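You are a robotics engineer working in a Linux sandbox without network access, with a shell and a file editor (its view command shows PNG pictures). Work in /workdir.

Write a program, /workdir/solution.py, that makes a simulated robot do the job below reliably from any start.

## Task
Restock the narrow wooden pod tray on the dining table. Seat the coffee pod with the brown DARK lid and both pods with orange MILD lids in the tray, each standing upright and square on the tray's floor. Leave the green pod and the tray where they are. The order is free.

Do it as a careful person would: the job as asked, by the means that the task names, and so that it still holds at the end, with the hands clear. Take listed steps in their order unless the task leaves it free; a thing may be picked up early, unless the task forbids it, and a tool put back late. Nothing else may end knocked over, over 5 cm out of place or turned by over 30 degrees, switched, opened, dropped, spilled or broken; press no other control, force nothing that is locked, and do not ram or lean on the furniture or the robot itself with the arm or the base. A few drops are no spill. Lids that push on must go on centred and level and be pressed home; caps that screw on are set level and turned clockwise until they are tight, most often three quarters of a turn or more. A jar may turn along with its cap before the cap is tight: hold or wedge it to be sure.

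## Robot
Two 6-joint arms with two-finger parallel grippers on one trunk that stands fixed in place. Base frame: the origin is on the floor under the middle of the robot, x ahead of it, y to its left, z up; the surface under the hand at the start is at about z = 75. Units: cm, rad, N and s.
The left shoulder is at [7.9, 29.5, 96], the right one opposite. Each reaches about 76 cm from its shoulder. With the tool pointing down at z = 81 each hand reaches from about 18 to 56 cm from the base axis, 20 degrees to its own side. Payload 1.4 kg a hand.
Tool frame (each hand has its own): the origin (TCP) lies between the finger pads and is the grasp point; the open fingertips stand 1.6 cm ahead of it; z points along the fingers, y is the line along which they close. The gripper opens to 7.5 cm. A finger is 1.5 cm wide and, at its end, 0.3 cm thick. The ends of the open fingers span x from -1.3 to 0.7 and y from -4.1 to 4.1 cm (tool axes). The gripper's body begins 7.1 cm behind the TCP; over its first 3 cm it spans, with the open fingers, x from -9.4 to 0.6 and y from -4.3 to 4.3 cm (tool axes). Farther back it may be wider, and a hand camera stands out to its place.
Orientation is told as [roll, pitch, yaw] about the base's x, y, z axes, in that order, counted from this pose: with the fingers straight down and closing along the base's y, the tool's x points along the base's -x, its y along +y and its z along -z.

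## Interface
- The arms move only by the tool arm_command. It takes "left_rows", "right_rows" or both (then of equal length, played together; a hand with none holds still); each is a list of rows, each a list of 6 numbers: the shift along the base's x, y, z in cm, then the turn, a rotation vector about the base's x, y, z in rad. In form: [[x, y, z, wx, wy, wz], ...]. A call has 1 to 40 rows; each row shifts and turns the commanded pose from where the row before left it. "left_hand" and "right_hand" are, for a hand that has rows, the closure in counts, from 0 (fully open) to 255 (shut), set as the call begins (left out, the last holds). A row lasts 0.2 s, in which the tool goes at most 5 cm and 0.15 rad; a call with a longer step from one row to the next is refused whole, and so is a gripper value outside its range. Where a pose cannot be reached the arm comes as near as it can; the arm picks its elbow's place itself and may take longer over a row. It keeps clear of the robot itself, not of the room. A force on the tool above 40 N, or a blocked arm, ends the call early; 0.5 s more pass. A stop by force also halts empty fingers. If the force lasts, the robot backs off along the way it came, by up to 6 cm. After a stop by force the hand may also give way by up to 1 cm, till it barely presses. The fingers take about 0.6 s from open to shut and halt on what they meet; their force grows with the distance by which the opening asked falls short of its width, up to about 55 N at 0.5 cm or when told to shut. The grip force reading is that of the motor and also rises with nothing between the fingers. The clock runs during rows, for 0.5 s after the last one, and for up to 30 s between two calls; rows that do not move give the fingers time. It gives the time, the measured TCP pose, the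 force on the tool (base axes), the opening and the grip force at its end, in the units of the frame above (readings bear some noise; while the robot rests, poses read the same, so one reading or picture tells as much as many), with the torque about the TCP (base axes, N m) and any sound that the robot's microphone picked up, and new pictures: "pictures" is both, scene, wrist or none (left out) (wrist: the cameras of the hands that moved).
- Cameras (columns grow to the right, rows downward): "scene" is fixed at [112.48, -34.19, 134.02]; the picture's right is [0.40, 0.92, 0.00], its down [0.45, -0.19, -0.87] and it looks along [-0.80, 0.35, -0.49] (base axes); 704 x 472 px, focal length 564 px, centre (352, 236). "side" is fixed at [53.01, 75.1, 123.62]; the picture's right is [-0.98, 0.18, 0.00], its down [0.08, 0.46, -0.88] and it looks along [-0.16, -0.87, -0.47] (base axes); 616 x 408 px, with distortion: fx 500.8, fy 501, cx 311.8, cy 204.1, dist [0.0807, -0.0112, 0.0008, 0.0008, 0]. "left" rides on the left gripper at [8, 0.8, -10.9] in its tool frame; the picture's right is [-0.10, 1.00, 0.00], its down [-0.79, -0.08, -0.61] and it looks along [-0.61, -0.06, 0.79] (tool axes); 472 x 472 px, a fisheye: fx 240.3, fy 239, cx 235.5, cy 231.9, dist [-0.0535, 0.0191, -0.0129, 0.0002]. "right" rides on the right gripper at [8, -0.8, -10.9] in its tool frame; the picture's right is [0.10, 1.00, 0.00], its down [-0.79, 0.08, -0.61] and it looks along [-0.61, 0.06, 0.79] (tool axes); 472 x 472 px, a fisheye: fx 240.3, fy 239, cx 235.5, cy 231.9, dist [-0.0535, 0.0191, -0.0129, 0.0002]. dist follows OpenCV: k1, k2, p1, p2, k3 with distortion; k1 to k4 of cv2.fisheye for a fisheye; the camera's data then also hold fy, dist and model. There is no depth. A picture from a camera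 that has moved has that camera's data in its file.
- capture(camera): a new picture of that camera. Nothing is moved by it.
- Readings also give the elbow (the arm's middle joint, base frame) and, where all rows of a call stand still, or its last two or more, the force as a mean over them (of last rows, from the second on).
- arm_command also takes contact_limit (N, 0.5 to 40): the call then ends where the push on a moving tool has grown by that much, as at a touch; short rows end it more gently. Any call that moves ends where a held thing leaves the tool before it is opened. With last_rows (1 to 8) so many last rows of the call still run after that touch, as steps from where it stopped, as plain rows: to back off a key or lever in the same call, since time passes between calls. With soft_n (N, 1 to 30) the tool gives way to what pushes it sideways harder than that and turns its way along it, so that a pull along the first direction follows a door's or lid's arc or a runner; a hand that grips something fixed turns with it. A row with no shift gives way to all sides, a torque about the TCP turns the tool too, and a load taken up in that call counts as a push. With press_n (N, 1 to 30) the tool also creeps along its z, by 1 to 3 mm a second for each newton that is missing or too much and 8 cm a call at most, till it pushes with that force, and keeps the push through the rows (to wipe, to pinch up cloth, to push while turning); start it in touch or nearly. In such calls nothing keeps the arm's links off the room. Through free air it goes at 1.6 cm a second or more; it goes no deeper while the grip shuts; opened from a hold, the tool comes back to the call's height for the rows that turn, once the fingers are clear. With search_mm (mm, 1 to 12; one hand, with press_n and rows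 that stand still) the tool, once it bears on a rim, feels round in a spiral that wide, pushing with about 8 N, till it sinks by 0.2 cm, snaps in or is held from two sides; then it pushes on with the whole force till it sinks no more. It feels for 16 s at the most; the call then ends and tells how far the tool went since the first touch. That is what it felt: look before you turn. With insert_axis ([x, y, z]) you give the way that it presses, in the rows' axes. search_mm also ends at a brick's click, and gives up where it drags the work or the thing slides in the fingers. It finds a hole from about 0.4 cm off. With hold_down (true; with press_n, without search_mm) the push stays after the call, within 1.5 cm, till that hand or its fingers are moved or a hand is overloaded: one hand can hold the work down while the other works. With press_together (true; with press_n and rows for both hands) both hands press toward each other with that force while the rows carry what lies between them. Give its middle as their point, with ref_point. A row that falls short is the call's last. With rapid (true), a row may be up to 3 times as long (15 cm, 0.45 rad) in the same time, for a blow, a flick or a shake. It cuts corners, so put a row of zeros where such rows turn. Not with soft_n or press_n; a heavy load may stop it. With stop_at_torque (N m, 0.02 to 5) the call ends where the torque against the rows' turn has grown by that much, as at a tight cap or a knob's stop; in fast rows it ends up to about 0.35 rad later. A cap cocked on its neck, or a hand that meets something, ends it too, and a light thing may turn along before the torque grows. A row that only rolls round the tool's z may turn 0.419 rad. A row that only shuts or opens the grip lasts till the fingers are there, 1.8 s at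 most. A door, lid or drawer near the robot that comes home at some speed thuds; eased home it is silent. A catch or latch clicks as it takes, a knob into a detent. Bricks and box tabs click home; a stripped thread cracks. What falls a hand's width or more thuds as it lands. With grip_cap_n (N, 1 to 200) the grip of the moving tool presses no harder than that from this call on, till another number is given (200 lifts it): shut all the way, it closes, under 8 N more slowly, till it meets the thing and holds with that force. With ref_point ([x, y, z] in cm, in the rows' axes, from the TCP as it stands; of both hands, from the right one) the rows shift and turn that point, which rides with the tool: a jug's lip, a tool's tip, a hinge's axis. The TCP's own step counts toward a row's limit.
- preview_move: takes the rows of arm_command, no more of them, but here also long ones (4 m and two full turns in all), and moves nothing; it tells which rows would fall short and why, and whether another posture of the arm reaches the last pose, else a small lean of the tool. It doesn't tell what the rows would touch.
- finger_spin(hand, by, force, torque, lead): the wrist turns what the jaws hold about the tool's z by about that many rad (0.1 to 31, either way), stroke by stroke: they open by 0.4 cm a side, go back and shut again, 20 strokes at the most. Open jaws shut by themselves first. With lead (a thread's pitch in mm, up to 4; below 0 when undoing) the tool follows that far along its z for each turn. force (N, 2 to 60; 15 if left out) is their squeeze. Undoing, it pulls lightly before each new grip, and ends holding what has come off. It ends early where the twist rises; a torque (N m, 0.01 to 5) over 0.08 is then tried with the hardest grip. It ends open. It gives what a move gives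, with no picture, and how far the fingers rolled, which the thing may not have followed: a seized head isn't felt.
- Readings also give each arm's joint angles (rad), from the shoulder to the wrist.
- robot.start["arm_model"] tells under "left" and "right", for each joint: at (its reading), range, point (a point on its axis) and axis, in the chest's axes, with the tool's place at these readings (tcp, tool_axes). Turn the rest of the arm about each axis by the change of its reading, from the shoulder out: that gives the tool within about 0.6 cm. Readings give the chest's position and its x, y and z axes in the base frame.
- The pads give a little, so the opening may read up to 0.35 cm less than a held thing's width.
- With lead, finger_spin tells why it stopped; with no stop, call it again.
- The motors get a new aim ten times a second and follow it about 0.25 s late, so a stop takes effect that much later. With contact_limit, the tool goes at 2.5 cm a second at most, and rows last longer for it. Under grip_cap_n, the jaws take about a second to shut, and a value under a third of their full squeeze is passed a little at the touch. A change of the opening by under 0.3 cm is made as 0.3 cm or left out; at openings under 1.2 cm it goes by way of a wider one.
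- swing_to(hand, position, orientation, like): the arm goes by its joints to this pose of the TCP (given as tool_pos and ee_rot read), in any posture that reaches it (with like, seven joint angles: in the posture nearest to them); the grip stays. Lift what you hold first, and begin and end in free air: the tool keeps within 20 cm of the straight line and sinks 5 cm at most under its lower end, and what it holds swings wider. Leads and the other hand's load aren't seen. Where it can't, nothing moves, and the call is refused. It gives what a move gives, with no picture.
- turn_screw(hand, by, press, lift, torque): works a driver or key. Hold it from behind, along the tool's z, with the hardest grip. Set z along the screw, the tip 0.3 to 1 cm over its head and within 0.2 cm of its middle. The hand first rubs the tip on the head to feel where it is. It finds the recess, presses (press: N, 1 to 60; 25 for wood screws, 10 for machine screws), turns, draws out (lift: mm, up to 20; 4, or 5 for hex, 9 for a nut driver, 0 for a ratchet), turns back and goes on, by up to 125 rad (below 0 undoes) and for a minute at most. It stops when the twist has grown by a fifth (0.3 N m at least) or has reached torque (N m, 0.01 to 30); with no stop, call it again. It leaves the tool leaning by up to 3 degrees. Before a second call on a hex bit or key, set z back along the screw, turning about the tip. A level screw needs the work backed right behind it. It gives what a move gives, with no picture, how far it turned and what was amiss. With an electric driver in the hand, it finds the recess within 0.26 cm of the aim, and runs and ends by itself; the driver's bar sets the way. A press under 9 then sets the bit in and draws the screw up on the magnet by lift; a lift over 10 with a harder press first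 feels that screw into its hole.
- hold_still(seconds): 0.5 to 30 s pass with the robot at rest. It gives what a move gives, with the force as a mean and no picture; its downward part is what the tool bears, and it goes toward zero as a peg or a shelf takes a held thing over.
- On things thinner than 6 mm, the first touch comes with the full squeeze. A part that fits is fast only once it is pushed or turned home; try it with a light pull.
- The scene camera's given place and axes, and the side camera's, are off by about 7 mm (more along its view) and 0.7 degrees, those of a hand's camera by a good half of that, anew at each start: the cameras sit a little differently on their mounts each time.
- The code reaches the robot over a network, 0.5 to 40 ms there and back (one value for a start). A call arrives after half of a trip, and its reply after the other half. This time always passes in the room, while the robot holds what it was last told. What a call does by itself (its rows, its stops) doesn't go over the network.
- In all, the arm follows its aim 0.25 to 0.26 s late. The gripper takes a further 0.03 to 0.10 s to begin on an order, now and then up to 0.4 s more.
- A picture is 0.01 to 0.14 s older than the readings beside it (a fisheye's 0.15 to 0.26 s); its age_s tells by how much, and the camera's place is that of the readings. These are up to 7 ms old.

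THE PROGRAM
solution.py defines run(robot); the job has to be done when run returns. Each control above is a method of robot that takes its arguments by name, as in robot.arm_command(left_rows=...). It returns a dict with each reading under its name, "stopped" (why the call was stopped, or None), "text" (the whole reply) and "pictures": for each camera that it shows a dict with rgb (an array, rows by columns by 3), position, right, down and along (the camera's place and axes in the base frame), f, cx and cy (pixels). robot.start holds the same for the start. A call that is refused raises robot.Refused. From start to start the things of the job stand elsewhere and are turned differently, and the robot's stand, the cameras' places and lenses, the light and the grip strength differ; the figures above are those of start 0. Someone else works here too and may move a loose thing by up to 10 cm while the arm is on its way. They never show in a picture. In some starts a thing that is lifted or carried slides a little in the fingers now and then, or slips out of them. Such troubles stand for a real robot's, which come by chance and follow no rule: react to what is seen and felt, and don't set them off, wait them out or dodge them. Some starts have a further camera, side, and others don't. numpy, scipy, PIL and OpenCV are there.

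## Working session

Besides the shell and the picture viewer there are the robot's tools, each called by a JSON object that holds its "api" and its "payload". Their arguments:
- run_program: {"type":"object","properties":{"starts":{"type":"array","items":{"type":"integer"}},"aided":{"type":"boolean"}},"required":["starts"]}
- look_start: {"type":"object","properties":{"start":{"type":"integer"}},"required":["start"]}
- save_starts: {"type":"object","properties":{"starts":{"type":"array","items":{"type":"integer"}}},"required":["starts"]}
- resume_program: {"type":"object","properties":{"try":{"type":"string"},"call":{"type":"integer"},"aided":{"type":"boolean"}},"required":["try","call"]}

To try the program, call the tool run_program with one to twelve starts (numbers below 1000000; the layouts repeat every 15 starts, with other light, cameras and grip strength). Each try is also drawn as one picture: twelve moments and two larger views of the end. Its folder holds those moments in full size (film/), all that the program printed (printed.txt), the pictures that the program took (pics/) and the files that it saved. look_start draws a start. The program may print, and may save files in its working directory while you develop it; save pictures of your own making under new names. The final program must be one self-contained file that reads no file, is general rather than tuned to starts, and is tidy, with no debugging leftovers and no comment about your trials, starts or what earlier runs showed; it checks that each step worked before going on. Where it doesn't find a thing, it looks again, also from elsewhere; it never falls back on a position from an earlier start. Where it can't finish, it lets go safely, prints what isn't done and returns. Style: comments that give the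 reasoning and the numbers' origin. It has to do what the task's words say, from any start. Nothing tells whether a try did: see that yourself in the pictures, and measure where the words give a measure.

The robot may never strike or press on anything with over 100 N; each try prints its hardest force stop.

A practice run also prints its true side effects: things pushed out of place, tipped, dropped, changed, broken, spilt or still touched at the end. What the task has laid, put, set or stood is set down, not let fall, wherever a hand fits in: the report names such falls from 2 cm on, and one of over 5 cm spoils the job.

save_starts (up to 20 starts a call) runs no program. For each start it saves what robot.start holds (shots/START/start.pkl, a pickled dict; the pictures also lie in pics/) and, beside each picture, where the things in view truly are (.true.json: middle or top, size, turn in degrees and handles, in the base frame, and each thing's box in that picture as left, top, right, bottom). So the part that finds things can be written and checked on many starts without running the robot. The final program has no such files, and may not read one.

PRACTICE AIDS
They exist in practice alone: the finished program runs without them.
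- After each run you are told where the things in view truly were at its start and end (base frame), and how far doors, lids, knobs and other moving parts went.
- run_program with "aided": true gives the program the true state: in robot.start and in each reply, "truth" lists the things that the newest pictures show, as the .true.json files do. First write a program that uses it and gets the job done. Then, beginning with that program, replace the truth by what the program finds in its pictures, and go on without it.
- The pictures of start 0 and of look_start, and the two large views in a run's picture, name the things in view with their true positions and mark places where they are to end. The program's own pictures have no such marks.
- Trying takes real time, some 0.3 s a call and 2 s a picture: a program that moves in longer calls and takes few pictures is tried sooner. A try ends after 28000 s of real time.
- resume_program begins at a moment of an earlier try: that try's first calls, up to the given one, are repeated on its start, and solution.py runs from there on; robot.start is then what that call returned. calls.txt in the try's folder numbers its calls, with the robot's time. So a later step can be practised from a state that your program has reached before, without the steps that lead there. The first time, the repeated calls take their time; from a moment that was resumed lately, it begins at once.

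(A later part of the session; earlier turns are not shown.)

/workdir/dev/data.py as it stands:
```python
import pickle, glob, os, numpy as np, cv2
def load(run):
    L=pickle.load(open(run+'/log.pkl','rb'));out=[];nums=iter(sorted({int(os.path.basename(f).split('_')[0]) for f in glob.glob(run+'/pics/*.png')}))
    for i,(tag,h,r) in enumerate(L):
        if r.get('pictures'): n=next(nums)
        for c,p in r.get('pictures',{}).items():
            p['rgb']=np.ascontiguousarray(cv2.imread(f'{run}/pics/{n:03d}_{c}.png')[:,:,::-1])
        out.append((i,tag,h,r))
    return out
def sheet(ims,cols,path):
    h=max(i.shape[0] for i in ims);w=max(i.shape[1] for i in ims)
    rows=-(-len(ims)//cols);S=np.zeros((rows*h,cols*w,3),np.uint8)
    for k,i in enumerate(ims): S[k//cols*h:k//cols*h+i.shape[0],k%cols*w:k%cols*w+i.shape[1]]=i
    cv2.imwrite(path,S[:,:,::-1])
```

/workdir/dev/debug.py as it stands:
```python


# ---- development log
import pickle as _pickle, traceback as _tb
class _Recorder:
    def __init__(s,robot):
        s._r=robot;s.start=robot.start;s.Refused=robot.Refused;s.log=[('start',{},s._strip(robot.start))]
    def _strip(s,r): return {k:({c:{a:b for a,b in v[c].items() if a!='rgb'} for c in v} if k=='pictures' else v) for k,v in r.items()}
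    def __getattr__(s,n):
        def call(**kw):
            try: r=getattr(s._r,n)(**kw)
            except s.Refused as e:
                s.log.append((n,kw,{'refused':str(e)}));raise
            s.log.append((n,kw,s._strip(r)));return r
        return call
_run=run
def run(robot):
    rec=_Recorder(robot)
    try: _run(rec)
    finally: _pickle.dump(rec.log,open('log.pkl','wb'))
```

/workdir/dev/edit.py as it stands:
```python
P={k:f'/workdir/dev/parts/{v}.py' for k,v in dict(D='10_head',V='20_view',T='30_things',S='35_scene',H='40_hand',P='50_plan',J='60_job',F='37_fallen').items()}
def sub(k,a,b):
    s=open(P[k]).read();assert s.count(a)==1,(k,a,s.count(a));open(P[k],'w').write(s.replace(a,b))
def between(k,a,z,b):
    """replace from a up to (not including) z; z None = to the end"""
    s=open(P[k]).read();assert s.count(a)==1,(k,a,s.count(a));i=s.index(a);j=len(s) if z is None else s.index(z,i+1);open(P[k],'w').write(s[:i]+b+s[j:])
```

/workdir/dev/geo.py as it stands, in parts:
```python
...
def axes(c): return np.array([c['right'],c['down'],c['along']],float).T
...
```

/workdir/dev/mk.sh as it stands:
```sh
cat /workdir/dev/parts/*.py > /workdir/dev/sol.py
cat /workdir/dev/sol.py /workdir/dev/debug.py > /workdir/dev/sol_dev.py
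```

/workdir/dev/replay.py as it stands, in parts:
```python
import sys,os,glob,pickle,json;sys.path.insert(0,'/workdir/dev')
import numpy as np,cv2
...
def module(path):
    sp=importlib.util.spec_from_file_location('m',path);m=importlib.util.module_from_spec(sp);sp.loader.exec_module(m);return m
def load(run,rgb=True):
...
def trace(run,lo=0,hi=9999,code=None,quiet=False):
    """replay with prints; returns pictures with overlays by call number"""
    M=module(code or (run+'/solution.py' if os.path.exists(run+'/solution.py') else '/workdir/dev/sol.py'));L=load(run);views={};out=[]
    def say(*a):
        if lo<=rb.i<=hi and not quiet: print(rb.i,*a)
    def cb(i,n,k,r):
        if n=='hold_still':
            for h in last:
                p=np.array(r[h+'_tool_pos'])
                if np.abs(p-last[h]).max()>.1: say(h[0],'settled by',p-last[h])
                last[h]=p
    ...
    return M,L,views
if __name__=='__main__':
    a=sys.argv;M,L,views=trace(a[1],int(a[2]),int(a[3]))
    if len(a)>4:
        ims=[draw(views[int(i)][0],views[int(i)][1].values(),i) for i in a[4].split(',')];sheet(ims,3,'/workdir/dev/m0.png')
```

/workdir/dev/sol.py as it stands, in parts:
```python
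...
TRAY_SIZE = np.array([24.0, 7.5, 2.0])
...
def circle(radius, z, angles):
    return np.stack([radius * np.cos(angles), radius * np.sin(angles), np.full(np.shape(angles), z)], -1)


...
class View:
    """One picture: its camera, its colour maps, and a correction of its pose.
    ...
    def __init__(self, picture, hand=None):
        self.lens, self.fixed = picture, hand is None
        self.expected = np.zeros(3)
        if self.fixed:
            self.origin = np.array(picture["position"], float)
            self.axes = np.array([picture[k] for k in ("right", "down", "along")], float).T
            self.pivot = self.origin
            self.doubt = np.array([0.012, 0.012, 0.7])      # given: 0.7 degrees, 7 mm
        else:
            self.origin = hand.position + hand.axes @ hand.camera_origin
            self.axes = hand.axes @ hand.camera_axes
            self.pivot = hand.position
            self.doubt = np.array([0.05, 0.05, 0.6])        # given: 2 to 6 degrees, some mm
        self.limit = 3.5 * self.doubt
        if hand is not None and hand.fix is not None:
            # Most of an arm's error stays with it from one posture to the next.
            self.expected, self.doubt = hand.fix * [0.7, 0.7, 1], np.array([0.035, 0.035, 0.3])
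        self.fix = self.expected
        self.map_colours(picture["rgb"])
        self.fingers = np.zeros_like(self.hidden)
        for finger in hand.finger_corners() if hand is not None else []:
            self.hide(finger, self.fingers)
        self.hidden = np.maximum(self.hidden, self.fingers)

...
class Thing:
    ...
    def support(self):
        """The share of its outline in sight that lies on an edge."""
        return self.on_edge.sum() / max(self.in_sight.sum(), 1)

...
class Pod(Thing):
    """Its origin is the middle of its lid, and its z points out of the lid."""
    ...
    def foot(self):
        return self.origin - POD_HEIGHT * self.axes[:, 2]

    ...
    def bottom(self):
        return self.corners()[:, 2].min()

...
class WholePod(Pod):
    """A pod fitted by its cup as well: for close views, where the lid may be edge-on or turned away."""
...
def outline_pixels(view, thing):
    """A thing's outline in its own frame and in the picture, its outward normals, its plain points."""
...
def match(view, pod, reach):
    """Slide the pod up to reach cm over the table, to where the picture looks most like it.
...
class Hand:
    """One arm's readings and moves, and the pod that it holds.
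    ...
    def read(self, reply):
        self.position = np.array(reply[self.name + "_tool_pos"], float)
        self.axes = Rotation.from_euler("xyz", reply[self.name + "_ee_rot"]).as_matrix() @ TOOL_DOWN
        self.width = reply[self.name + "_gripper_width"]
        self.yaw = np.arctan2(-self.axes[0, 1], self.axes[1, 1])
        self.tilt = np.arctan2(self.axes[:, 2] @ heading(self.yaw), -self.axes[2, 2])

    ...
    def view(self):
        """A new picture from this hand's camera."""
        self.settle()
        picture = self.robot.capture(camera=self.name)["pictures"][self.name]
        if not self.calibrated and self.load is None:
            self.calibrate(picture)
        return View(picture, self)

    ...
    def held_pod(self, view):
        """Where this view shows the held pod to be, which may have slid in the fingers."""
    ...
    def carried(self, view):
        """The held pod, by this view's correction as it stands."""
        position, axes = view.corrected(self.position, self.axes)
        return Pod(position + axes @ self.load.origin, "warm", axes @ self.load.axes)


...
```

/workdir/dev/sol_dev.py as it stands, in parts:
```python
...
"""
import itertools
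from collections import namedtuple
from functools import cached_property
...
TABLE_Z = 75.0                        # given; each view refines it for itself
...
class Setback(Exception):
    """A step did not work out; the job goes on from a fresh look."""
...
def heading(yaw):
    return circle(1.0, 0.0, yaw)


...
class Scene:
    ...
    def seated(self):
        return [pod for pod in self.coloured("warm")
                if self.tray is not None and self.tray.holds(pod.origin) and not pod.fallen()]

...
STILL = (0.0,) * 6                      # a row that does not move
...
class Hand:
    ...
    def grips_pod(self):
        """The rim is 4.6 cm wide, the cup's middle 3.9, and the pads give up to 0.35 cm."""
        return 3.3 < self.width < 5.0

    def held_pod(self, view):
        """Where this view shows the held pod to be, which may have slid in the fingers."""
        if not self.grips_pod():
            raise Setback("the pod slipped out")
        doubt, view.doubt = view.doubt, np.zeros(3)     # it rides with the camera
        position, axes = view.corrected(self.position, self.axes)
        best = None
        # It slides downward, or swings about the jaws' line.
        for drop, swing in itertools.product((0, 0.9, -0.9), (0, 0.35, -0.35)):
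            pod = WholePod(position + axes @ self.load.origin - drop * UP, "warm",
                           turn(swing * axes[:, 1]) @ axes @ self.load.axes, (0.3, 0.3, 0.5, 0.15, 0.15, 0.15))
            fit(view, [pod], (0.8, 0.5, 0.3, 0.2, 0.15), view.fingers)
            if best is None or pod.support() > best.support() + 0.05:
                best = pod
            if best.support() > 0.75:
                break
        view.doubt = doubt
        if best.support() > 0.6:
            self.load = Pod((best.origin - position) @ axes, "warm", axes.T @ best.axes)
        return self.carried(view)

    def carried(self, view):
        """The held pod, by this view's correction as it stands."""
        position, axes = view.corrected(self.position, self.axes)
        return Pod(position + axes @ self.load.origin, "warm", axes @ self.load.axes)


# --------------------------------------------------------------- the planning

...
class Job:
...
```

```bash
cd /workdir && python3 - <<'EOF'
import pickle,glob,numpy as np,itertools
D=[d for f in sorted(glob.glob('runs/*/held.pkl')) for d in pickle.load(open(f,'rb'))]
print(D[0]['truth'])
def hold(ax): 
    a=ax[:,2]; return np.degrees(np.arctan2(-a[0],-a[2]))
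for k,g in itertools.groupby(D,lambda d:(d['run'][-2:],d['carry'])):
    g=list(g);b=g[0]['before']
    print(k,g[0]['name'][0],g[0]['truth'] and g[0]['truth']['name'][:4],'tilt',*np.unique(np.round([np.degrees(d['tilt'])/5 for d in g])*5).astype(int),'| init %.1f %.1f %.0f |'%(b[0][0],b[0][2],hold(b[1])),' '.join('%.0f'%hold(d['after'][1]) for d in g),'| err',' '.join('%.0f'%(d['lean']-d['truth']['tilt']) if d['truth'] else '-' for d in g),'| z',' '.join('%.1f'%d['after'][0][2] for d in g[::3]))
EOF
```

```text
{'name': 'dark coffee pod', 'centre': [38.8, -18.4, 88.5], 'size': [4.6, 4.6, 4.6], 'yaw': -20.0, 'tilt': 1, 'foot_top_z': [86.1, 90.9]}
('30', 1) r dark tilt 15 | init -0.4 -0.5 16 | 15 15 16 16 15 16 15 15 15 16 15 | err 0 1 -1 -0 0 -0 -1 -1 -1 -0 0 | z -0.6 -0.6 -0.6 -0.6
('30', 2) l mild tilt 30 | init -0.3 -0.6 31 | 30 30 30 30 30 30 30 30 30 30 | err -0 1 -0 1 2 1 1 1 1 1 | z -0.9 -0.8 -0.9 -0.9
('30', 3) l mild tilt 10 | init -0.2 -0.5 11 | 11 11 11 11 11 11 11 11 | err 0 -0 -0 0 0 0 0 0 | z -0.4 -0.5 -0.5
('31', 1) r dark tilt 10 | init -0.4 -0.6 15 | 15 15 15 15 15 15 15 15 15 | err 2 1 0 0 1 1 1 1 0 | z -0.5 -0.5 -0.5
('31', 2) l mild tilt 10 | init -0.5 -0.6 10 | 10 10 10 10 10 10 10 10 10 | err 0 -0 -0 0 1 1 1 0 0 | z -0.4 -0.4 -0.5
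('31', 3) l mild tilt 15 20 | init -0.1 -0.4 20 | 15 15 15 15 15 15 15 15 | err -0 0 0 0 -0 0 1 1 | z -0.4 -0.4 -0.5
('32', 1) l mild tilt 20 | init -0.3 -0.7 17 | 16 17 17 16 17 17 17 17 17 | err -1 2 1 -0 -0 -0 -0 -1 -1 | z -0.6 -0.7 -0.7
('32', 2) l mild tilt 35 | init -0.3 -0.8 31 | 31 31 31 31 31 31 31 31 31 31 | err 2 -2 -2 1 -0 -1 -1 -1 -1 0 | z -0.6 -0.6 -0.7 -0.7
('32', 3) r dark tilt 35 50 | init -0.2 -0.5 38 | 38 56 56 38 38 38 38 40 38 38 40 | err 1 17 16 0 -0 0 0 -2 -0 -0 -1 | z -0.5 -0.5 -0.5 -0.5
('33', 1) r dark tilt 20 | init -0.3 -0.6 23 | 23 23 23 23 23 23 23 23 23 23 | err 1 -1 -0 -0 -0 -0 0 0 0 0 | z -0.6 -0.7 -0.7 -0.7
('33', 2) l mild tilt 15 | init -0.3 -0.6 16 | 15 15 15 16 16 15 15 15 16 | err 0 0 1 0 0 -0 0 0 0 | z -0.6 -0.6 -0.6
('33', 3) l mild tilt 10 | init -0.2 -0.5 11 | 10 10 10 11 11 10 10 11 11 11 | err -0 -0 0 -0 -0 0 0 0 0 0 | z -0.7 -0.7 -0.7 -0.8
('35', 1) l mild tilt 40 45 | init -0.4 -0.7 47 | 46 45 45 62 78 78 56 49 49 49 49 52 51 | err 1 1 2 15 30 30 9 2 2 1 2 5 4 | z -0.6 -0.8 -0.5 -0.6 -0.6
('35', 2) l mild tilt 50 55 | init -0.3 -0.6 55 | 54 53 53 53 53 53 54 54 73 69 66 65 64 64 | err 2 1 -0 -0 1 -0 -1 -0 19 14 10 9 8 8 | z -0.7 -0.8 -0.8 -1.2 -1.2
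('35', 3) r dark tilt 30 | init -0.2 -0.5 28 | 27 27 27 26 26 26 26 26 27 | err 1 -0 -0 -0 0 0 -0 -0 -0 | z -0.7 -0.8 -0.9
('36', 1) l mild tilt 20 | init -0.1 -0.5 24 | 24 23 24 24 24 24 24 24 24 24 | err 1 0 1 1 -0 1 1 0 1 0 | z -0.5 -0.6 -0.5 -0.5
('36', 2) l dark tilt 30 40 45 50 55 | init -0.3 -0.6 33 | 29 48 46 42 56 56 51 28 44 30 30 43 30 30 42 57 58 58 57 54 31 30 31 31 34 33 34 | err -1 6 3 -15 -14 -13 -17 3 -13 0 1 -12 0 0 -11 -7 -6 -23 -24 -21 -0 0 0 -0 1 0 1 | z -0.6 -1.2 -1.3 -0.7 -0.7 -0.6 -0.7 -0.6 -0.5
('36', 3) l mild tilt 25 | init -0.3 -0.7 29 | 28 28 28 28 28 28 28 28 28 | err 1 -0 1 1 1 1 0 -0 -0 | z -0.8 -0.8 -0.8
('37', 1) l mild tilt 25 | init -0.4 -0.6 21 | 21 20 20 21 21 20 20 20 20 | err -0 2 2 -0 2 -0 1 -0 -1 | z -0.6 -0.7 -0.6
('37', 2) l dark tilt 35 | init -0.3 -0.6 29 | 29 28 28 29 29 29 29 29 29 30 | err -2 2 2 1 1 0 0 0 0 0 | z -0.7 -0.7 -0.8 -0.8
('37', 3) l mild tilt 30 | init -0.5 -0.6 25 | 25 25 25 25 25 25 25 25 25 25 26 | err -2 1 1 0 -0 -0 -0 -0 -0 0 0 | z -0.7 -0.6 -0.6 -0.7
('39', 1) r dark tilt 25 | init -0.2 -0.6 26 | 25 25 25 25 25 25 24 24 24 | err 0 1 1 -0 0 0 -0 -0 -0 | z -0.7 -0.7 -0.8
('39', 2) l mild tilt 40 | init -0.4 -0.6 43 | 41 39 56 45 40 41 41 42 41 40 52 52 | err -0 2 9 -0 1 1 1 1 1 2 6 6 | z -0.5 -0.7 -0.6 -0.6
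('39', 3) r mild tilt 40 | init -0.4 -0.6 40 | 35 35 35 35 35 35 35 35 36 37 | err 0 1 1 1 2 1 2 2 1 3 | z -0.9 -1.0 -1.0 -1.0
('40', 1) l mild tilt 20 | init -0.3 -0.6 22 | 22 22 22 22 22 22 22 22 22 | err 1 1 -0 -0 -0 -0 -1 -0 -0 | z -1.0 -1.0 -1.0
('40', 2) l mild tilt 55 | init -0.1 -0.6 57 | 57 57 57 56 54 54 54 55 77 69 70 67 64 | err -0 1 1 0 3 3 2 0 21 14 14 11 9 | z -0.8 -0.9 -0.8 -1.2 -1.4
('40', 3) r dark tilt 10 | init -0.3 -0.6 11 | 11 11 11 11 11 11 11 11 11 11 | err 0 -1 -1 -1 -1 0 1 1 1 1 | z -0.8 -0.7 -0.8 -0.8
('41', 1) l mild tilt 25 | init -0.4 -0.6 26 | 25 25 25 25 25 25 25 25 25 25 | err 1 1 -0 -0 0 0 1 -0 -1 0 | z -1.0 -0.9 -0.9 -0.9
('41', 2) r mild tilt 10 | init -0.3 -0.7 9 | 9 9 9 9 9 9 8 9 8 | err -0 1 1 0 1 0 1 -0 1 | z -1.0 -0.9 -0.9
('41', 3) r dark tilt 5 | init -0.3 -0.5 4 | 4 4 3 3 4 3 3 3 3 | err -1 1 1 0 0 0 -0 -0 -0 | z -0.6 -0.8 -0.8
('42', 1) l mild tilt 15 | init -0.6 -0.7 19 | 19 19 19 19 19 19 19 19 19 19 | err 1 0 1 1 -1 1 1 1 1 0 | z -0.7 -0.7 -0.7 -0.7
('42', 2) r dark tilt 10 | init -0.3 -0.5 8 | 7 8 8 8 7 7 7 7 7 | err -1 1 1 0 0 -1 -1 -0 -1 | z -0.5 -0.6 -0.6
('42', 3) l mild tilt 25 | init -0.4 -0.6 29 | 28 28 28 28 28 28 28 28 28 | err 1 -1 -0 1 1 1 1 -0 -0 | z -0.7 -0.8 -0.8
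('44', 1) l mild tilt 35 | init -0.2 -0.5 35 | 34 35 35 34 35 35 35 35 35 35 | err 1 2 1 1 -1 0 0 0 0 0 | z -0.6 -0.6 -0.6 -0.6
('44', 2) l mild tilt 25 30 | init -0.2 -0.7 30 | 30 26 26 26 26 26 26 26 26 | err 0 -0 1 -0 -1 -1 -0 -1 1 | z -0.8 -0.9 -0.9
('44', 3) r dark tilt 15 | init -0.4 -0.4 11 | 11 | err -0 | z -0.5
('44', 1) l mild tilt 35 | init -0.3 -0.5 35 | 33 33 34 33 33 33 33 33 34 | err 2 1 0 0 0 0 1 -0 0 | z -0.6 -0.5 -0.6
('44', 2) l mild tilt 35 40 | init -0.3 -0.6 41 | 39 39 38 38 38 40 40 40 41 40 40 | err -0 -1 -3 -2 -3 -1 -1 0 -0 -1 -1 | z -1.0 -0.8 -1.0 -1.0
('44', 3) r dark tilt 15 | init -0.3 -0.6 12 | 11 11 11 11 11 11 11 11 11 11 12 | err -1 1 0 1 0 1 1 1 1 1 1 | z -0.7 -0.8 -0.8 -0.8
```

```bash
cd /workdir && cat > dev/heldtest.py <<'EOF'
import sys,pickle,glob,itertools,os;sys.path.insert(0,'/workdir/dev')
import numpy as np,cv2
from replay import module,draw,sheet
M=module('/workdir/dev/sol.py')
D=[d for f in sorted(glob.glob('/workdir/runs/*/held.pkl')) for d in pickle.load(open(f,'rb'))]
def hold(ax): a=ax[:,2]; return np.degrees(np.arctan2(-a[0],-a[2]))
C=[list(g) for k,g in itertools.groupby(D,lambda d:(d['run'],d['carry']))]
def ref(g):
    good=[d for d in g if d['truth'] and abs(d['lean']-d['truth']['tilt'])<2.5] or g
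    h=np.median([hold(d['after'][1]) for d in good]);d=min(good,key=lambda d:abs(hold(d['after'][1])-h))
    return M.Pod(np.median([x['after'][0] for x in good if abs(hold(x['after'][1])-h)<2.5],0),'warm',d['after'][1])
def make(d):
    h=M.Hand.__new__(M.Hand);h.name=d['name'];h.position=d['position'];h.axes=d['axes'];h.width=d['width'];h.camera_origin=d['co'];h.camera_axes=d['ca'];h.fix=d['hfix'];h.yaw=d['yaw'];h.tilt=d['tilt']
    p=dict(d['lens']);p['rgb']=np.ascontiguousarray(cv2.imread('/workdir/'+d['file'])[:,:,::-1]);v=M.View(p,h);v.fix=v.expected=d['fix'];return h,v
def name(g): return g[0]['run'][7]+g[0]['run'][-2:]+'/%d'%g[0]['carry']
if __name__=='__main__':
    ims=[]
    for key in sys.argv[1:]:
        n,i=key.split(':');g=next(g for g in C if name(g)==n);d=g[int(i)];h,v=make(d);im=v.lens['rgb'].copy();im=cv2.resize(im,None,fx=3,fy=3,interpolation=cv2.INTER_CUBIC)
        for load,col in ((ref(g),(0,255,0)),(M.Pod(d['after'][0],'warm',d['after'][1]),(255,0,0))):
            h.load=load;p=h.carried(v);p=M.WholePod(p.origin,'warm',p.axes)
            for u in M.outline_pixels(v,p)[1]: cv2.circle(im,tuple(np.round(u*3+1).astype(int).tolist()),1,col,-1)
        im=im[330:830,480:950].copy();cv2.putText(im,key,(5,20),0,.6,(255,0,255),2);ims.append(im)
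    sheet(ims,4,'/workdir/dev/m0.png')
EOF
python3 dev/heldtest.py 732/3:1 735/1:3 735/1:4 735/2:8 735/2:12 736/2:1 739/2:2 740/2:8
```

```text
(no output)
```

View /workdir/dev/m0.png

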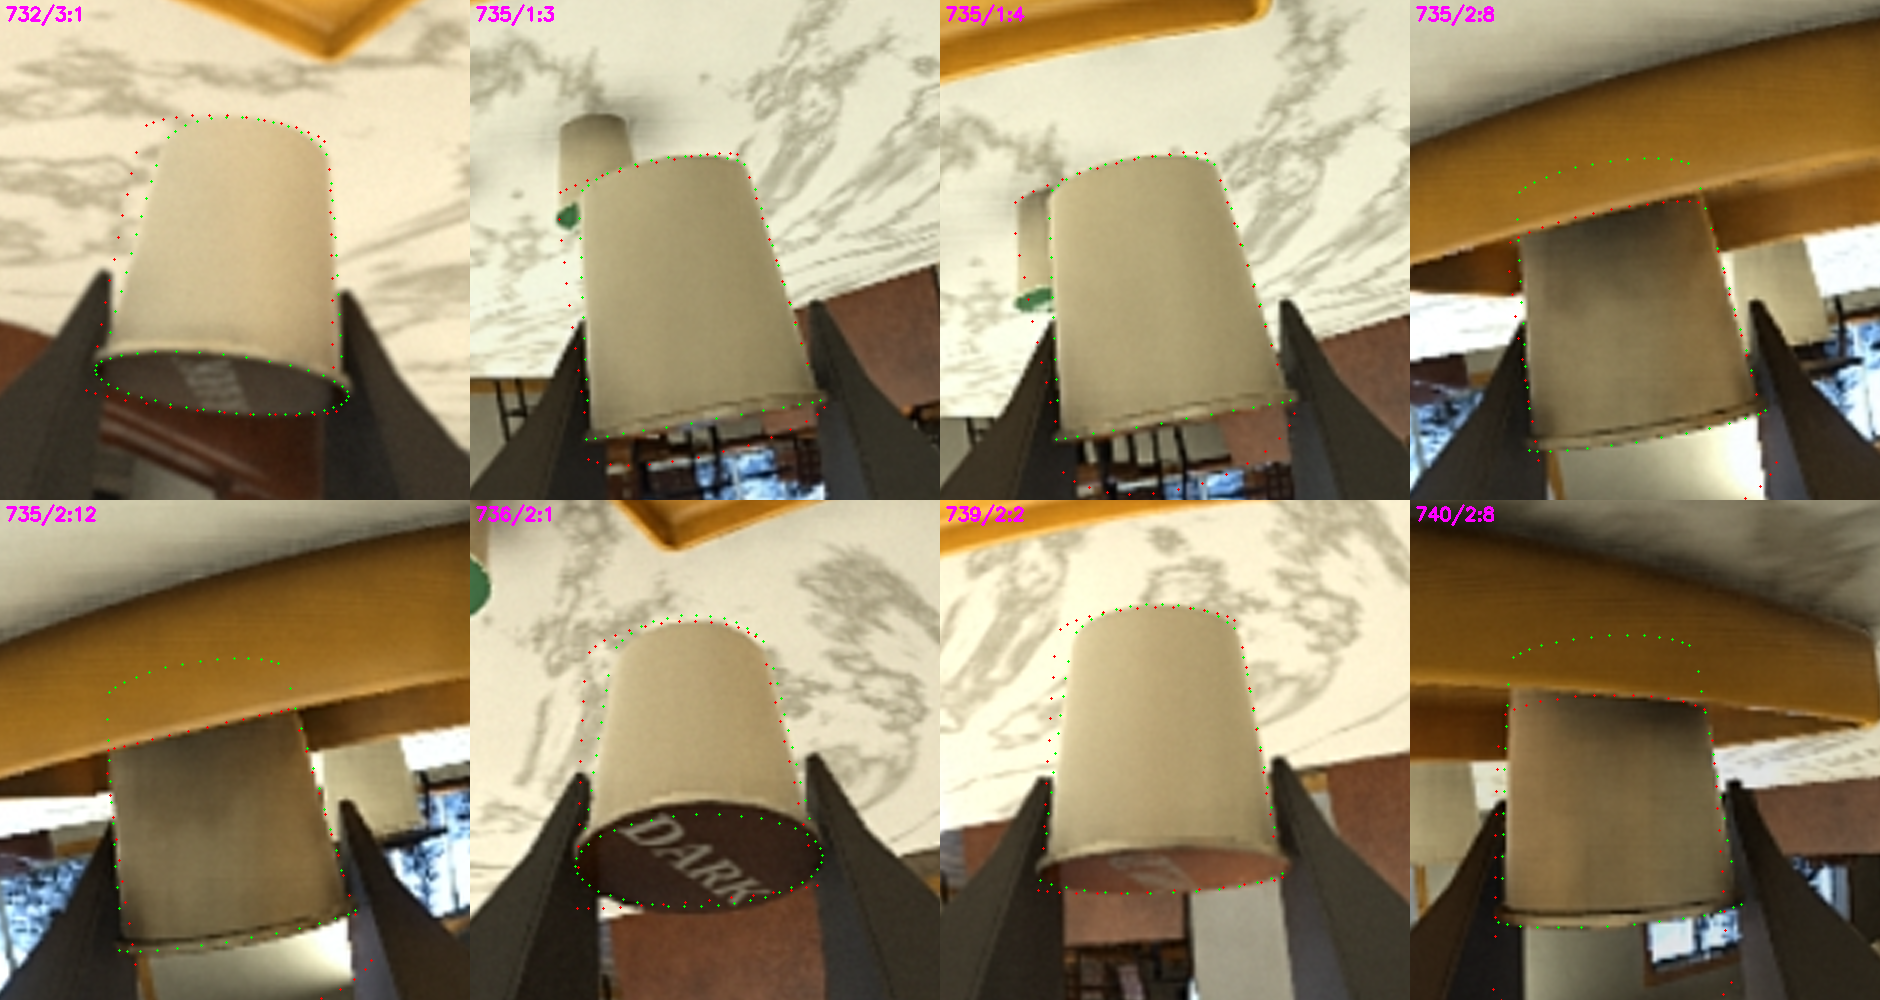

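```bash
cd /workdir && cat > dev/heldtest2.py <<'EOF'
from heldtest import *
import copy,time
from multiprocessing import Pool
UP,turn,fit=M.UP,M.turn,M.fit
E=lambda k,d:float(os.environ.get(k,d))
def old(h,v): h.held_pod(v)
def new(self,view):
    if self.carried(view).bottom()<M.TABLE_Z+M.TRAY_SIZE[2]+.5: return
    own=copy.copy(view);own.origin,own.axes=self.camera_origin,self.camera_axes;own.fix=own.expected=own.doubt=np.zeros(3)
    down=-self.axes[2];best=(E('MIN',.55),self.load)
    for drop,swing in itertools.product((0,.9,-.9),(0,.3,-.3)):
        pod=M.WholePod(self.load.origin+drop*down,'warm',turn([0,swing,0])@self.load.axes,(E('DX',.3),E('DY',.08),E('DZ',.4),E('DR',.02),E('DS',.08),E('DR',.02)))
        fit(own,[pod],(.8,.5,.3,.2,.15) if E('WIDE',1) else (.5,.3,.2,.15),view.fingers)
        moved=np.linalg.norm(pod.origin-self.load.origin)+np.linalg.norm(pod.foot()-self.load.foot())
        score=pod.support()-E('PEN',.15)*min(moved,1)
        if E('N',0): score+=E('N',0)*pod.on_edge.sum()
        if score>best[0]: best=(score,pod)
        if best[0]>E('OK',.8): break
    self.load=best[1]
def one(a):
    g,mode=a;R=ref(g);load=M.Pod(g[0]['before'][0],'warm',g[0]['before'][1]);errs=[]
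    rng=np.random.default_rng(g[0]['i']+mode)
    for n,d in enumerate(g):
        h,v=make(d)
        if mode and n==1: load=M.Pod(load.origin+rng.uniform(.3,1.5)*h.axes[2],'warm',turn([0,rng.uniform(-.3,.3),0])@load.axes)
        h.load=load;globals()[sys.argv[1]](h,v);load=h.load
        errs.append((hold(load.axes)-hold(R.axes),np.linalg.norm(load.foot()-R.foot())))
    return name(g),hold(R.axes),np.array(errs)
if __name__=='__main__':
  with Pool(2) as p:
    for mode in (0,1):
        res=p.map(one,[(g,mode) for g in C if len(g)>3]);A=np.vstack([r[2][1:] for r in res])
        print('mode',mode,'n',len(A),'hold>5:',(abs(A[:,0])>5).sum(),'>10:',(abs(A[:,0])>10).sum(),'foot>.4:',(A[:,1]>.4).sum(),'>.8:',(A[:,1]>.8).sum(),'median',np.median(abs(A),0).round(2))
        for n,h,e in res:
            if (abs(e[1:,0])>5).any() or (e[1:,1]>.6).any(): print('   ',n,round(h),' '.join('%.0f'%x for x in e[:,0]),'|',' '.join('%.1f'%x for x in e[:,1]))
EOF
cd dev; export OMP_NUM_THREADS=1; time python3 heldtest2.py old; time python3 heldtest2.py new
```

```text
mode 0 n 357 hold>5: 34 >10: 32 foot>.4: 35 >.8: 30 median [0.08 0.03]
    732/3 38 0 18 18 -0 -0 0 -0 2 0 0 2 | 0.0 1.4 1.4 0.0 0.0 0.0 0.0 0.2 0.0 0.0 0.2
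    735/1 49 -3 -4 -4 13 30 29 7 1 0 0 0 3 2 | 0.2 0.2 0.1 1.3 2.4 2.4 0.7 0.0 0.0 0.0 0.0 0.3 0.2
    735/2 53 1 0 -0 -0 -0 -0 0 0 20 15 12 11 11 10 | 0.1 0.0 0.0 0.0 0.0 0.0 0.0 0.1 1.8 1.6 1.3 1.3 1.2 1.2
    736/2 31 -2 17 16 11 26 25 20 -2 13 -1 -1 12 -1 -0 12 27 27 27 27 24 0 -0 0 0 3 3 3 | 0.2 1.5 1.6 1.3 2.5 2.7 2.0 0.4 1.5 0.1 0.1 1.2 0.1 0.0 0.7 1.9 2.0 2.0 2.0 1.7 0.1 0.0 0.0 0.0 0.2 0.2 0.2
    739/2 41 -0 -2 15 4 -1 0 0 1 1 -1 11 11 | 0.2 0.2 1.1 0.4 0.1 0.0 0.0 0.1 0.1 0.1 0.8 0.7
    740/2 57 0 0 0 -0 -3 -3 -3 -1 21 18 15 11 8 | 0.1 0.1 0.1 0.1 0.2 0.3 0.3 0.3 2.0 1.8 1.7 1.4 1.2
mode 1 n 357 hold>5: 38 >10: 35 foot>.4: 41 >.8: 34 median [0.09 0.03]
    730/2 30 0 14 14 14 13 -0 -0 0 0 0 | 0.0 1.5 1.5 1.5 1.4 0.0 0.0 0.0 0.0 0.0
    732/2 31 -0 6 0 -0 -0 0 -0 -0 0 -0 | 0.0 0.4 0.0 0.0 0.0 0.0 0.0 0.0 0.0 0.0
    732/3 38 0 19 18 -0 -0 0 -0 2 0 0 2 | 0.0 1.5 1.4 0.0 0.0 0.0 0.0 0.2 0.0 0.0 0.2
    735/2 53 1 -2 -1 -1 -1 -1 -0 -1 19 14 12 11 11 10 | 0.1 0.1 0.0 0.0 0.0 0.0 0.0 0.2 1.8 1.6 1.4 1.3 1.3 1.2
    736/2 31 -2 14 14 12 12 14 14 -2 14 -1 -1 12 -1 -1 11 26 27 25 24 23 -0 -0 0 0 3 3 3 | 0.2 1.5 1.6 1.5 1.6 1.7 1.6 0.4 1.5 0.1 0.1 1.2 0.1 0.1 0.7 1.9 2.0 1.8 1.7 1.7 0.1 0.0 0.0 0.0 0.2 0.2 0.2
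    737/2 29 0 11 10 0 0 0 -0 -0 0 2 | 0.1 1.0 0.9 0.1 0.1 0.0 0.0 0.0 0.0 0.2
    739/2 41 -0 14 14 4 -1 -0 0 1 1 -1 11 11 | 0.2 1.0 1.0 0.3 0.1 0.0 0.0 0.1 0.1 0.0 0.8 0.7
    740/2 57 0 -1 -1 -1 -3 -4 -3 -1 -1 17 13 10 10 | 0.1 0.1 0.1 0.1 0.2 0.3 0.3 0.5 1.0 1.8 1.6 1.4 1.3
    740/3 11 0 6 0 0 0 -0 -0 -0 0 0 | 0.0 0.2 0.1 0.0 0.0 0.0 0.0 0.0 0.0 0.1
mode 0 n 357 hold>5: 0 >10: 0 foot>.4: 7 >.8: 0 median [0.07 0.02]
    736/2 31 -2 -4 -4 -5 -4 -3 -3 -3 2 1 1 1 2 2 2 2 2 0 0 -0 -0 -0 0 0 0 0 0 | 0.2 0.4 0.4 0.5 0.6 0.7 0.7 0.7 0.3 0.1 0.1 0.2 0.3 0.3 0.3 0.4 0.4 0.0 0.1 0.0 0.0 0.0 0.0 0.0 0.0 0.0 0.0
mode 1 n 357 hold>5: 27 >10: 25 foot>.4: 28 >.8: 26 median [0.08 0.02]
    730/2 30 16 22 0 -0 -0 0 0 0 0 0 | 1.5 1.9 0.1 0.0 0.0 0.0 0.0 0.0 0.0 0.0
    736/2 31 -2 8 10 10 26 27 27 27 28 28 13 27 28 27 27 28 27 28 28 27 27 27 13 13 13 13 13 | 0.2 0.7 1.1 1.0 2.4 2.7 2.7 2.7 2.9 2.9 1.8 2.8 3.1 3.0 3.0 3.2 3.1 3.4 3.4 3.3 3.3 3.3 1.9 1.6 1.6 1.6 1.6
real	0m14.515s
user	0m25.684s
sys	0m0.823s

real	0m15.892s
user	0m27.779s
sys	0m1.011s
```

```bash
cd /workdir/dev; export OMP_NUM_THREADS=1; python3 - <<'EOF'
s=open('heldtest2.py').read()
s=s.replace("score=pod.support()-E","score=E('WS',1)*pod.support()+E('WM',0)*M.match(own,pod,.1)[0]-E")
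open('heldtest2.py','w').write(s)
EOF
for o in "WS=0 WM=1 MIN=.3 OK=.7" "WS=1 WM=1 MIN=.9 OK=1.5 PEN=.25" "WS=1 WM=1 MIN=.7 OK=1.5 PEN=.15" "WS=1 WM=1 MIN=.7 OK=9 PEN=.15" "WS=0 WM=1 MIN=.2 OK=9 PEN=.1"; do echo "== $o"; env $o python3 heldtest2.py new; done
```

```text
== WS=0 WM=1 MIN=.3 OK=.7
mode 0 n 357 hold>5: 0 >10: 0 foot>.4: 17 >.8: 0 median [0.08 0.05]
    736/2 31 -2 -4 -4 -5 -4 -3 -3 -3 1 -1 -0 1 1 1 1 2 1 0 0 1 -1 -0 0 1 1 1 1 | 0.2 0.4 0.4 0.5 0.6 0.7 0.7 0.7 0.3 0.1 0.0 0.1 0.2 0.2 0.2 0.3 0.2 0.0 0.0 0.0 0.1 0.0 0.1 0.0 0.0 0.0 0.0
    944/2 40 1 1 1 1 1 1 1 1 1 1 1 | 0.7 0.7 0.7 0.7 0.7 0.7 0.7 0.7 0.7 0.7 0.7
mode 1 n 357 hold>5: 35 >10: 25 foot>.4: 52 >.8: 45 median [0.09 0.04]
    732/3 38 0 3 3 3 3 3 3 3 3 3 3 | 0.0 0.8 0.8 0.8 0.8 0.8 0.8 0.8 0.8 0.8 0.8
    735/2 53 1 15 15 15 15 15 15 15 15 15 15 15 15 15 | 0.3 1.6 1.6 1.6 1.6 1.6 1.6 1.6 1.6 1.6 1.6 1.6 1.6 1.6
    736/2 31 -2 -4 -4 -4 -4 -3 -3 -3 1 -1 -0 0 1 1 1 2 1 0 0 1 -1 -0 0 1 1 1 1 | 0.2 0.4 0.4 0.5 0.6 0.7 0.7 0.7 0.3 0.1 0.0 0.1 0.1 0.1 0.1 0.3 0.2 0.0 0.0 0.0 0.1 0.0 0.0 0.0 0.0 0.0 0.0
    740/2 57 0 15 15 15 15 15 15 15 15 15 15 15 15 | 0.4 1.4 1.4 1.4 1.4 1.4 1.4 1.4 1.4 1.4 1.4 1.4 1.4
    944/2 40 1 8 8 8 8 8 8 8 8 8 8 | 0.7 0.8 0.8 0.8 0.8 0.8 0.8 0.8 0.8 0.8 0.8
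== WS=1 WM=1 MIN=.9 OK=1.5 PEN=.25
mode 0 n 357 hold>5: 0 >10: 0 foot>.4: 9 >.8: 0 median [0.07 0.02]
    736/2 31 -2 -4 -4 -5 -4 -3 -3 -3 2 1 1 1 2 2 2 2 2 0 0 -0 -0 -0 0 0 0 0 0 | 0.2 0.4 0.4 0.5 0.6 0.7 0.7 0.7 0.3 0.1 0.1 0.2 0.3 0.3 0.3 0.4 0.4 0.0 0.1 0.0 0.1 0.0 0.0 0.0 0.0 0.0 0.0
    944/2 40 1 1 1 0 -1 -1 -1 -1 -1 -1 -1 | 0.7 0.7 0.7 0.1 0.2 0.2 0.2 0.2 0.2 0.2 0.2
mode 1 n 357 hold>5: 2 >10: 0 foot>.4: 9 >.8: 2 median [0.08 0.02]
    736/2 31 -2 -4 -4 -5 -4 -3 -3 -3 2 1 1 1 2 2 2 2 2 0 0 -0 -0 -0 0 0 0 0 0 | 0.2 0.4 0.4 0.5 0.6 0.7 0.7 0.7 0.3 0.1 0.1 0.2 0.3 0.3 0.3 0.4 0.4 0.0 0.1 0.0 0.1 0.0 0.0 0.0 0.0 0.0 0.0
    944/2 40 1 8 8 3 1 1 1 1 1 1 1 | 0.7 0.8 0.8 0.3 0.1 0.1 0.1 0.1 0.1 0.1 0.1
== WS=1 WM=1 MIN=.7 OK=1.5 PEN=.15
mode 0 n 357 hold>5: 0 >10: 0 foot>.4: 7 >.8: 0 median [0.07 0.02]
    736/2 31 -2 -4 -4 -5 -4 -3 -3 -3 2 1 1 1 2 2 2 2 2 0 0 -0 -0 -0 0 0 0 0 0 | 0.2 0.4 0.4 0.5 0.6 0.7 0.7 0.7 0.3 0.1 0.1 0.2 0.3 0.3 0.3 0.4 0.4 0.0 0.1 0.0 0.1 0.0 0.1 0.0 0.0 0.0 0.0
mode 1 n 357 hold>5: 0 >10: 0 foot>.4: 8 >.8: 0 median [0.08 0.02]
    736/2 31 -2 -4 -4 -5 -4 -3 -3 -3 2 1 1 1 2 2 2 2 2 0 0 -0 -0 -0 0 0 0 0 0 | 0.2 0.4 0.4 0.5 0.6 0.7 0.7 0.7 0.3 0.1 0.1 0.2 0.3 0.3 0.3 0.4 0.4 0.0 0.1 0.0 0.1 0.0 0.1 0.0 0.0 0.0 0.0
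== WS=1 WM=1 MIN=.7 OK=9 PEN=.15
mode 0 n 357 hold>5: 0 >10: 0 foot>.4: 7 >.8: 0 median [0.09 0.05]
    736/2 31 -2 -4 -4 -5 -4 -3 -3 -3 2 1 1 1 2 2 2 2 2 0 0 -0 -0 -0 0 0 0 0 0 | 0.2 0.4 0.4 0.5 0.6 0.7 0.7 0.7 0.3 0.2 0.1 0.2 0.3 0.3 0.3 0.4 0.4 0.0 0.0 0.0 0.1 0.0 0.0 0.0 0.0 0.0 0.0
mode 1 n 357 hold>5: 0 >10: 0 foot>.4: 8 >.8: 0 median [0.09 0.04]
    736/2 31 -2 -4 -4 -4 -4 -3 -3 -3 2 0 0 1 2 2 2 2 2 0 0 -0 -0 -0 0 0 0 0 0 | 0.2 0.4 0.4 0.5 0.6 0.7 0.7 0.7 0.4 0.1 0.1 0.2 0.3 0.3 0.3 0.4 0.4 0.0 0.0 0.0 0.1 0.0 0.1 0.0 0.0 0.0 0.0
== WS=0 WM=1 MIN=.2 OK=9 PEN=.1
mode 0 n 357 hold>5: 12 >10: 2 foot>.4: 8 >.8: 0 median [0.08 0.05]
    736/2 31 -2 -4 -4 -5 -4 -3 -3 -3 1 -1 -0 1 1 1 1 2 1 0 0 -0 -0 -0 0 1 1 1 1 | 0.2 0.4 0.4 0.5 0.6 0.7 0.7 0.7 0.3 0.1 0.0 0.1 0.2 0.2 0.2 0.3 0.2 0.0 0.1 0.0 0.1 0.0 0.1 0.0 0.0 0.0 0.0
    740/2 57 -12 -12 -11 -9 -8 -6 -6 -6 -6 -6 -6 -6 -6 | 0.5 0.3 0.3 0.3 0.2 0.2 0.2 0.2 0.2 0.2 0.2 0.2 0.2
    944/2 40 1 1 -4 -2 -2 -2 -2 -2 -2 -2 -2 | 0.7 0.7 0.3 0.2 0.3 0.3 0.3 0.3 0.3 0.3 0.3
mode 1 n 357 hold>5: 13 >10: 2 foot>.4: 8 >.8: 0 median [0.09 0.05]
    736/2 31 -2 -4 -4 -4 -4 -3 -3 -3 1 -1 -0 0 1 1 1 2 1 0 0 2 -1 -0 0 1 1 1 1 | 0.2 0.4 0.4 0.5 0.6 0.7 0.7 0.7 0.3 0.1 0.0 0.1 0.1 0.1 0.1 0.3 0.2 0.0 0.1 0.1 0.1 0.0 0.1 0.0 0.0 0.0 0.0
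    740/2 57 -12 -13 -12 -9 -10 -10 -10 -10 -10 -10 -10 -10 -10 | 0.5 0.5 0.3 0.3 0.3 0.3 0.3 0.3 0.3 0.3 0.3 0.3 0.3
    944/2 40 1 -5 -4 -1 -2 -2 -2 -2 -2 -2 -2 | 0.7 0.2 0.2 0.2 0.3 0.3 0.3 0.3 0.3 0.3 0.3
```

```bash
cd /workdir && python3 - <<'EOF'
import sys; sys.path.insert(0,'dev')
from edit import *
sub('D','import itertools\n','import copy\nimport itertools\n')
between('H','    def held_pod(self, view):','    def carried(self','''    def held_pod(self, view):
        """Where this view shows the held pod to be, which may have slid in the fingers."""
        if not self.grips_pod():
            raise Setback("the pod slipped out")
        # Any lower, and the tray's wall may hide its foot.
        if self.carried(view).bottom() > TABLE_Z + TRAY_SIZE[2] + 0.5:
            self.load = self.find_load(view)
        return self.carried(view)

    def find_load(self, view):
        """Fit the held pod in the tool's frame, in which the camera stands still."""
        view, load = copy.copy(view), self.load
        view.origin, view.axes = self.camera_origin, self.camera_axes
        view.fix = view.expected = view.doubt = np.zeros(3)
        best = (0.7, load)      # a right fit scores 1 to 2; with none, the pod is taken to be as it was
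        # The pads let it slide downward, or swing about the jaws' line, and little else.
        for drop, swing in itertools.product((0, 0.9, -0.9), (0, 0.3, -0.3)):
            pod = WholePod(load.origin - drop * self.axes[2], "warm", turn([0, swing, 0]) @ load.axes,
                           (0.3, 0.08, 0.4, 0.02, 0.08, 0.02))
            fit(view, [pod], (0.8, 0.5, 0.3, 0.2, 0.15), view.fingers)
            moved = np.linalg.norm([pod.origin - load.origin, pod.foot() - load.foot()], axis=1).sum()
            score = pod.support() + match(view, pod, 0.1)[0] - 0.15 * min(moved, 1)
            best = max(best, (score, pod), key=lambda pair: pair[0])
            if best[0] > 1.5:
                break
        return best[1]

''')
EOF
sh dev/mk.sh; cd dev; OMP_NUM_THREADS=1 python3 heldtest2.py old; cp sol_dev.py ../solution.py
```

```text
mode 0 n 357 hold>5: 0 >10: 0 foot>.4: 7 >.8: 0 median [0.07 0.02]
    736/2 31 -2 -4 -4 -5 -4 -3 -3 -3 2 1 1 1 2 2 2 2 2 0 0 -0 -0 -0 0 0 0 0 0 | 0.2 0.4 0.4 0.5 0.6 0.7 0.7 0.7 0.3 0.1 0.1 0.2 0.3 0.3 0.3 0.4 0.4 0.0 0.1 0.0 0.1 0.0 0.1 0.0 0.0 0.0 0.0
mode 1 n 357 hold>5: 0 >10: 0 foot>.4: 8 >.8: 0 median [0.08 0.02]
    736/2 31 -2 -4 -4 -5 -4 -3 -3 -3 2 1 1 1 2 2 2 2 2 0 0 -0 -0 -0 0 0 0 0 0 | 0.2 0.4 0.4 0.5 0.6 0.7 0.7 0.7 0.3 0.1 0.1 0.2 0.3 0.3 0.3 0.4 0.4 0.0 0.1 0.0 0.1 0.0 0.1 0.0 0.0 0.0 0.0
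```

{"api": "run_program", "payload": {"starts": [32,35,36,40], "aided": true}}

```text
start 32: the program ran to its end; ended at 183 s after 170 calls; force stops 0; side effects: none; picture: runs/012_start32/film.png
truly, at the start (base frame, cm): dark coffee pod middle [46.1, -19.3, 77.3], turned -151.0 degrees; pod tray top [49.7, -5.0, 75.5], turned -171.0 degrees; mild coffee pod middle [44.8, 8.6, 77.3], turned -21.0 degrees; mild coffee pod middle [61.1, 8.1, 77.3], turned -127.0 degrees; pod tray middle [49.7, -5.0, 76.0], turned -171.0 degrees
truly, at the end (base frame, cm): dark coffee pod middle [57.8, -3.5, 77.8], turned -128.0 degrees; pod tray top [49.7, -5.0, 75.5], turned -171.0 degrees; mild coffee pod middle [42.0, -6.5, 77.8], turned -37.0 degrees; mild coffee pod middle [50.1, -5.6, 77.8], turned -127.0 degrees; decaf coffee pod middle [60.0, -23.6, 77.3], turned 90.0 degrees; pod tray middle [49.7, -5.0, 76.0], turned -171.0 degrees
Done: all three pods stand in the tray.

start 35: the program ran to its end; ended at 198 s after 186 calls; force stops 0; side effects: none; picture: runs/012_start35/film.png
truly, at the start (base frame, cm): dark coffee pod middle [59.7, -31.8, 77.3], turned -43.0 degrees; pod tray top [49.3, -14.5, 75.5], turned 51.0 degrees; mild coffee pod middle [65.1, 13.1, 77.3], turned -134.0 degrees; mild coffee pod middle [65.6, 4.8, 77.3], turned 131.0 degrees; pod tray middle [49.3, -14.5, 76.0], turned 51.0 degrees
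truly, at the end (base frame, cm): dark coffee pod middle [49.6, -14.4, 77.8], turned -21.0 degrees; pod tray top [49.3, -14.5, 75.5], turned 51.0 degrees; mild coffee pod middle [54.2, -8.3, 77.8], turned -127.0 degrees; mild coffee pod middle [44.6, -20.7, 77.8], turned 100.0 degrees; pod tray middle [49.3, -14.5, 76.0], turned 51.0 degrees; decaf coffee pod middle [65.2, -23.0, 77.3], turned 90.0 degrees
Done: all three pods stand in the tray.

start 36: the program ran to its end; ended at 202 s after 186 calls; force stops 0; side effects: none; picture: runs/012_start36/film.png
truly, at the start (base frame, cm): dark coffee pod middle [25.7, -14.9, 77.3], turned -43.0 degrees; pod tray top [54.4, 5.9, 75.5], turned -96.0 degrees; mild coffee pod middle [36.1, 16.0, 77.3], turned -82.0 degrees; mild coffee pod middle [49.8, 34.8, 77.3], turned -49.0 degrees; decaf coffee pod middle [50.0, -11.5, 77.3], turned 90.0 degrees; pod tray middle [54.4, 5.9, 76.0], turned -96.0 degrees
truly, at the end (base frame, cm): dark coffee pod middle [54.5, 5.8, 77.8], turned -27.0 degrees; pod tray top [54.4, 5.9, 75.5], turned -96.0 degrees; mild coffee pod middle [53.9, -1.8, 77.8], turned -111.0 degrees; mild coffee pod middle [55.2, 13.6, 77.8], turned -75.0 degrees; decaf coffee pod middle [50.0, -11.5, 77.3], turned 90.0 degrees; pod tray middle [54.4, 5.9, 76.0], turned -96.0 degrees
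Setback: the pod has moved
Done: all three pods stand in the tray.

start 40: the program ran to its end; ended at 210 s after 194 calls; force stops 0; side effects: none; picture: runs/012_start40/film.png
truly, at the start (base frame, cm): dark coffee pod middle [37.3, -17.6, 77.3], turned 21.0 degrees; pod tray top [47.7, -9.1, 75.5], turned 180.0 degrees; mild coffee pod middle [48.4, 14.1, 77.3], turned 155.0 degrees; mild coffee pod middle [66.5, -3.1, 77.3], turned 59.0 degrees; pod tray middle [47.7, -9.1, 76.0], turned 180.0 degrees; decaf coffee pod middle [60.0, -26.5, 77.3], turned 90.0 degrees
truly, at the end (base frame, cm): dark coffee pod middle [47.6, -9.1, 77.8], turned 36.0 degrees; pod tray top [47.7, -9.1, 75.5], turned 180.0 degrees; mild coffee pod middle [39.9, -9.2, 77.8], turned 125.0 degrees; mild coffee pod middle [55.7, -9.2, 77.8], turned 44.0 degrees; decaf coffee pod middle [60.0, -26.5, 77.3], turned 90.0 degrees; pod tray middle [47.7, -9.1, 76.0], turned 180.0 degrees
Setback: the pod has moved
Done: all three pods stand in the tray.
```

```bash
cd /workdir && cat > dev/x_slip.py <<'EOF'

# ---- test prelude: let the first pods fall, as in a slip
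_put=Job.put;_n=[0];_seen=set()
def _truth(robot):
    T={}
    for c in ('scene','side'):
        if c in robot.start['pictures']:
            for t in robot.capture(camera=c).get('truth',[]):
                if 'coffee' in t['name'] and t['tilt']>20: T[tuple(t['centre'])]=t['tilt']
    return T
def _slip(job,hand):
    key=len(job.scene.seated())
    if key not in _seen and key in DROP_AT:
        _seen.add(key);raw=job.robot._r
        rng=np.random.default_rng(int(abs(raw.start['left_tool_pos'][0])*1000)+key)
        rows=lambda R,**k: raw.arm_command(**{hand.name+'_rows':[list(map(float,r)) for r in R]},**k)
        t=rng.choice([-1,1])*rng.uniform(.45,.6) if hand.tilt<.45 else -rng.uniform(.5,.7)
        w=-t*heading(hand.yaw+np.pi/2);dz=rng.uniform(2.5,4.5);y=rng.uniform(-.7,.7)
        R=[[0,0,0,*w/6]]*6+[[0,0,0,0,0,y/6]]*6+[[0,0,-dz/4,0,0,0]]*4
        rows(R+[STILL]*3);rows([STILL]*8,**{hand.name+'_hand':0})
        rows((-np.array(R))[::-1].tolist()+[STILL]*2);rows([STILL]*4,**{hand.name+'_hand':255})
        hand.resting=False
        print('dropped:',_truth(raw))
    return _put(job,hand)
Job.put=_slip
EOF
(cat dev/sol_dev.py dev/x_slip.py; echo "DROP_AT=(0,2)") > solution.py
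```

```text
(no output)
```

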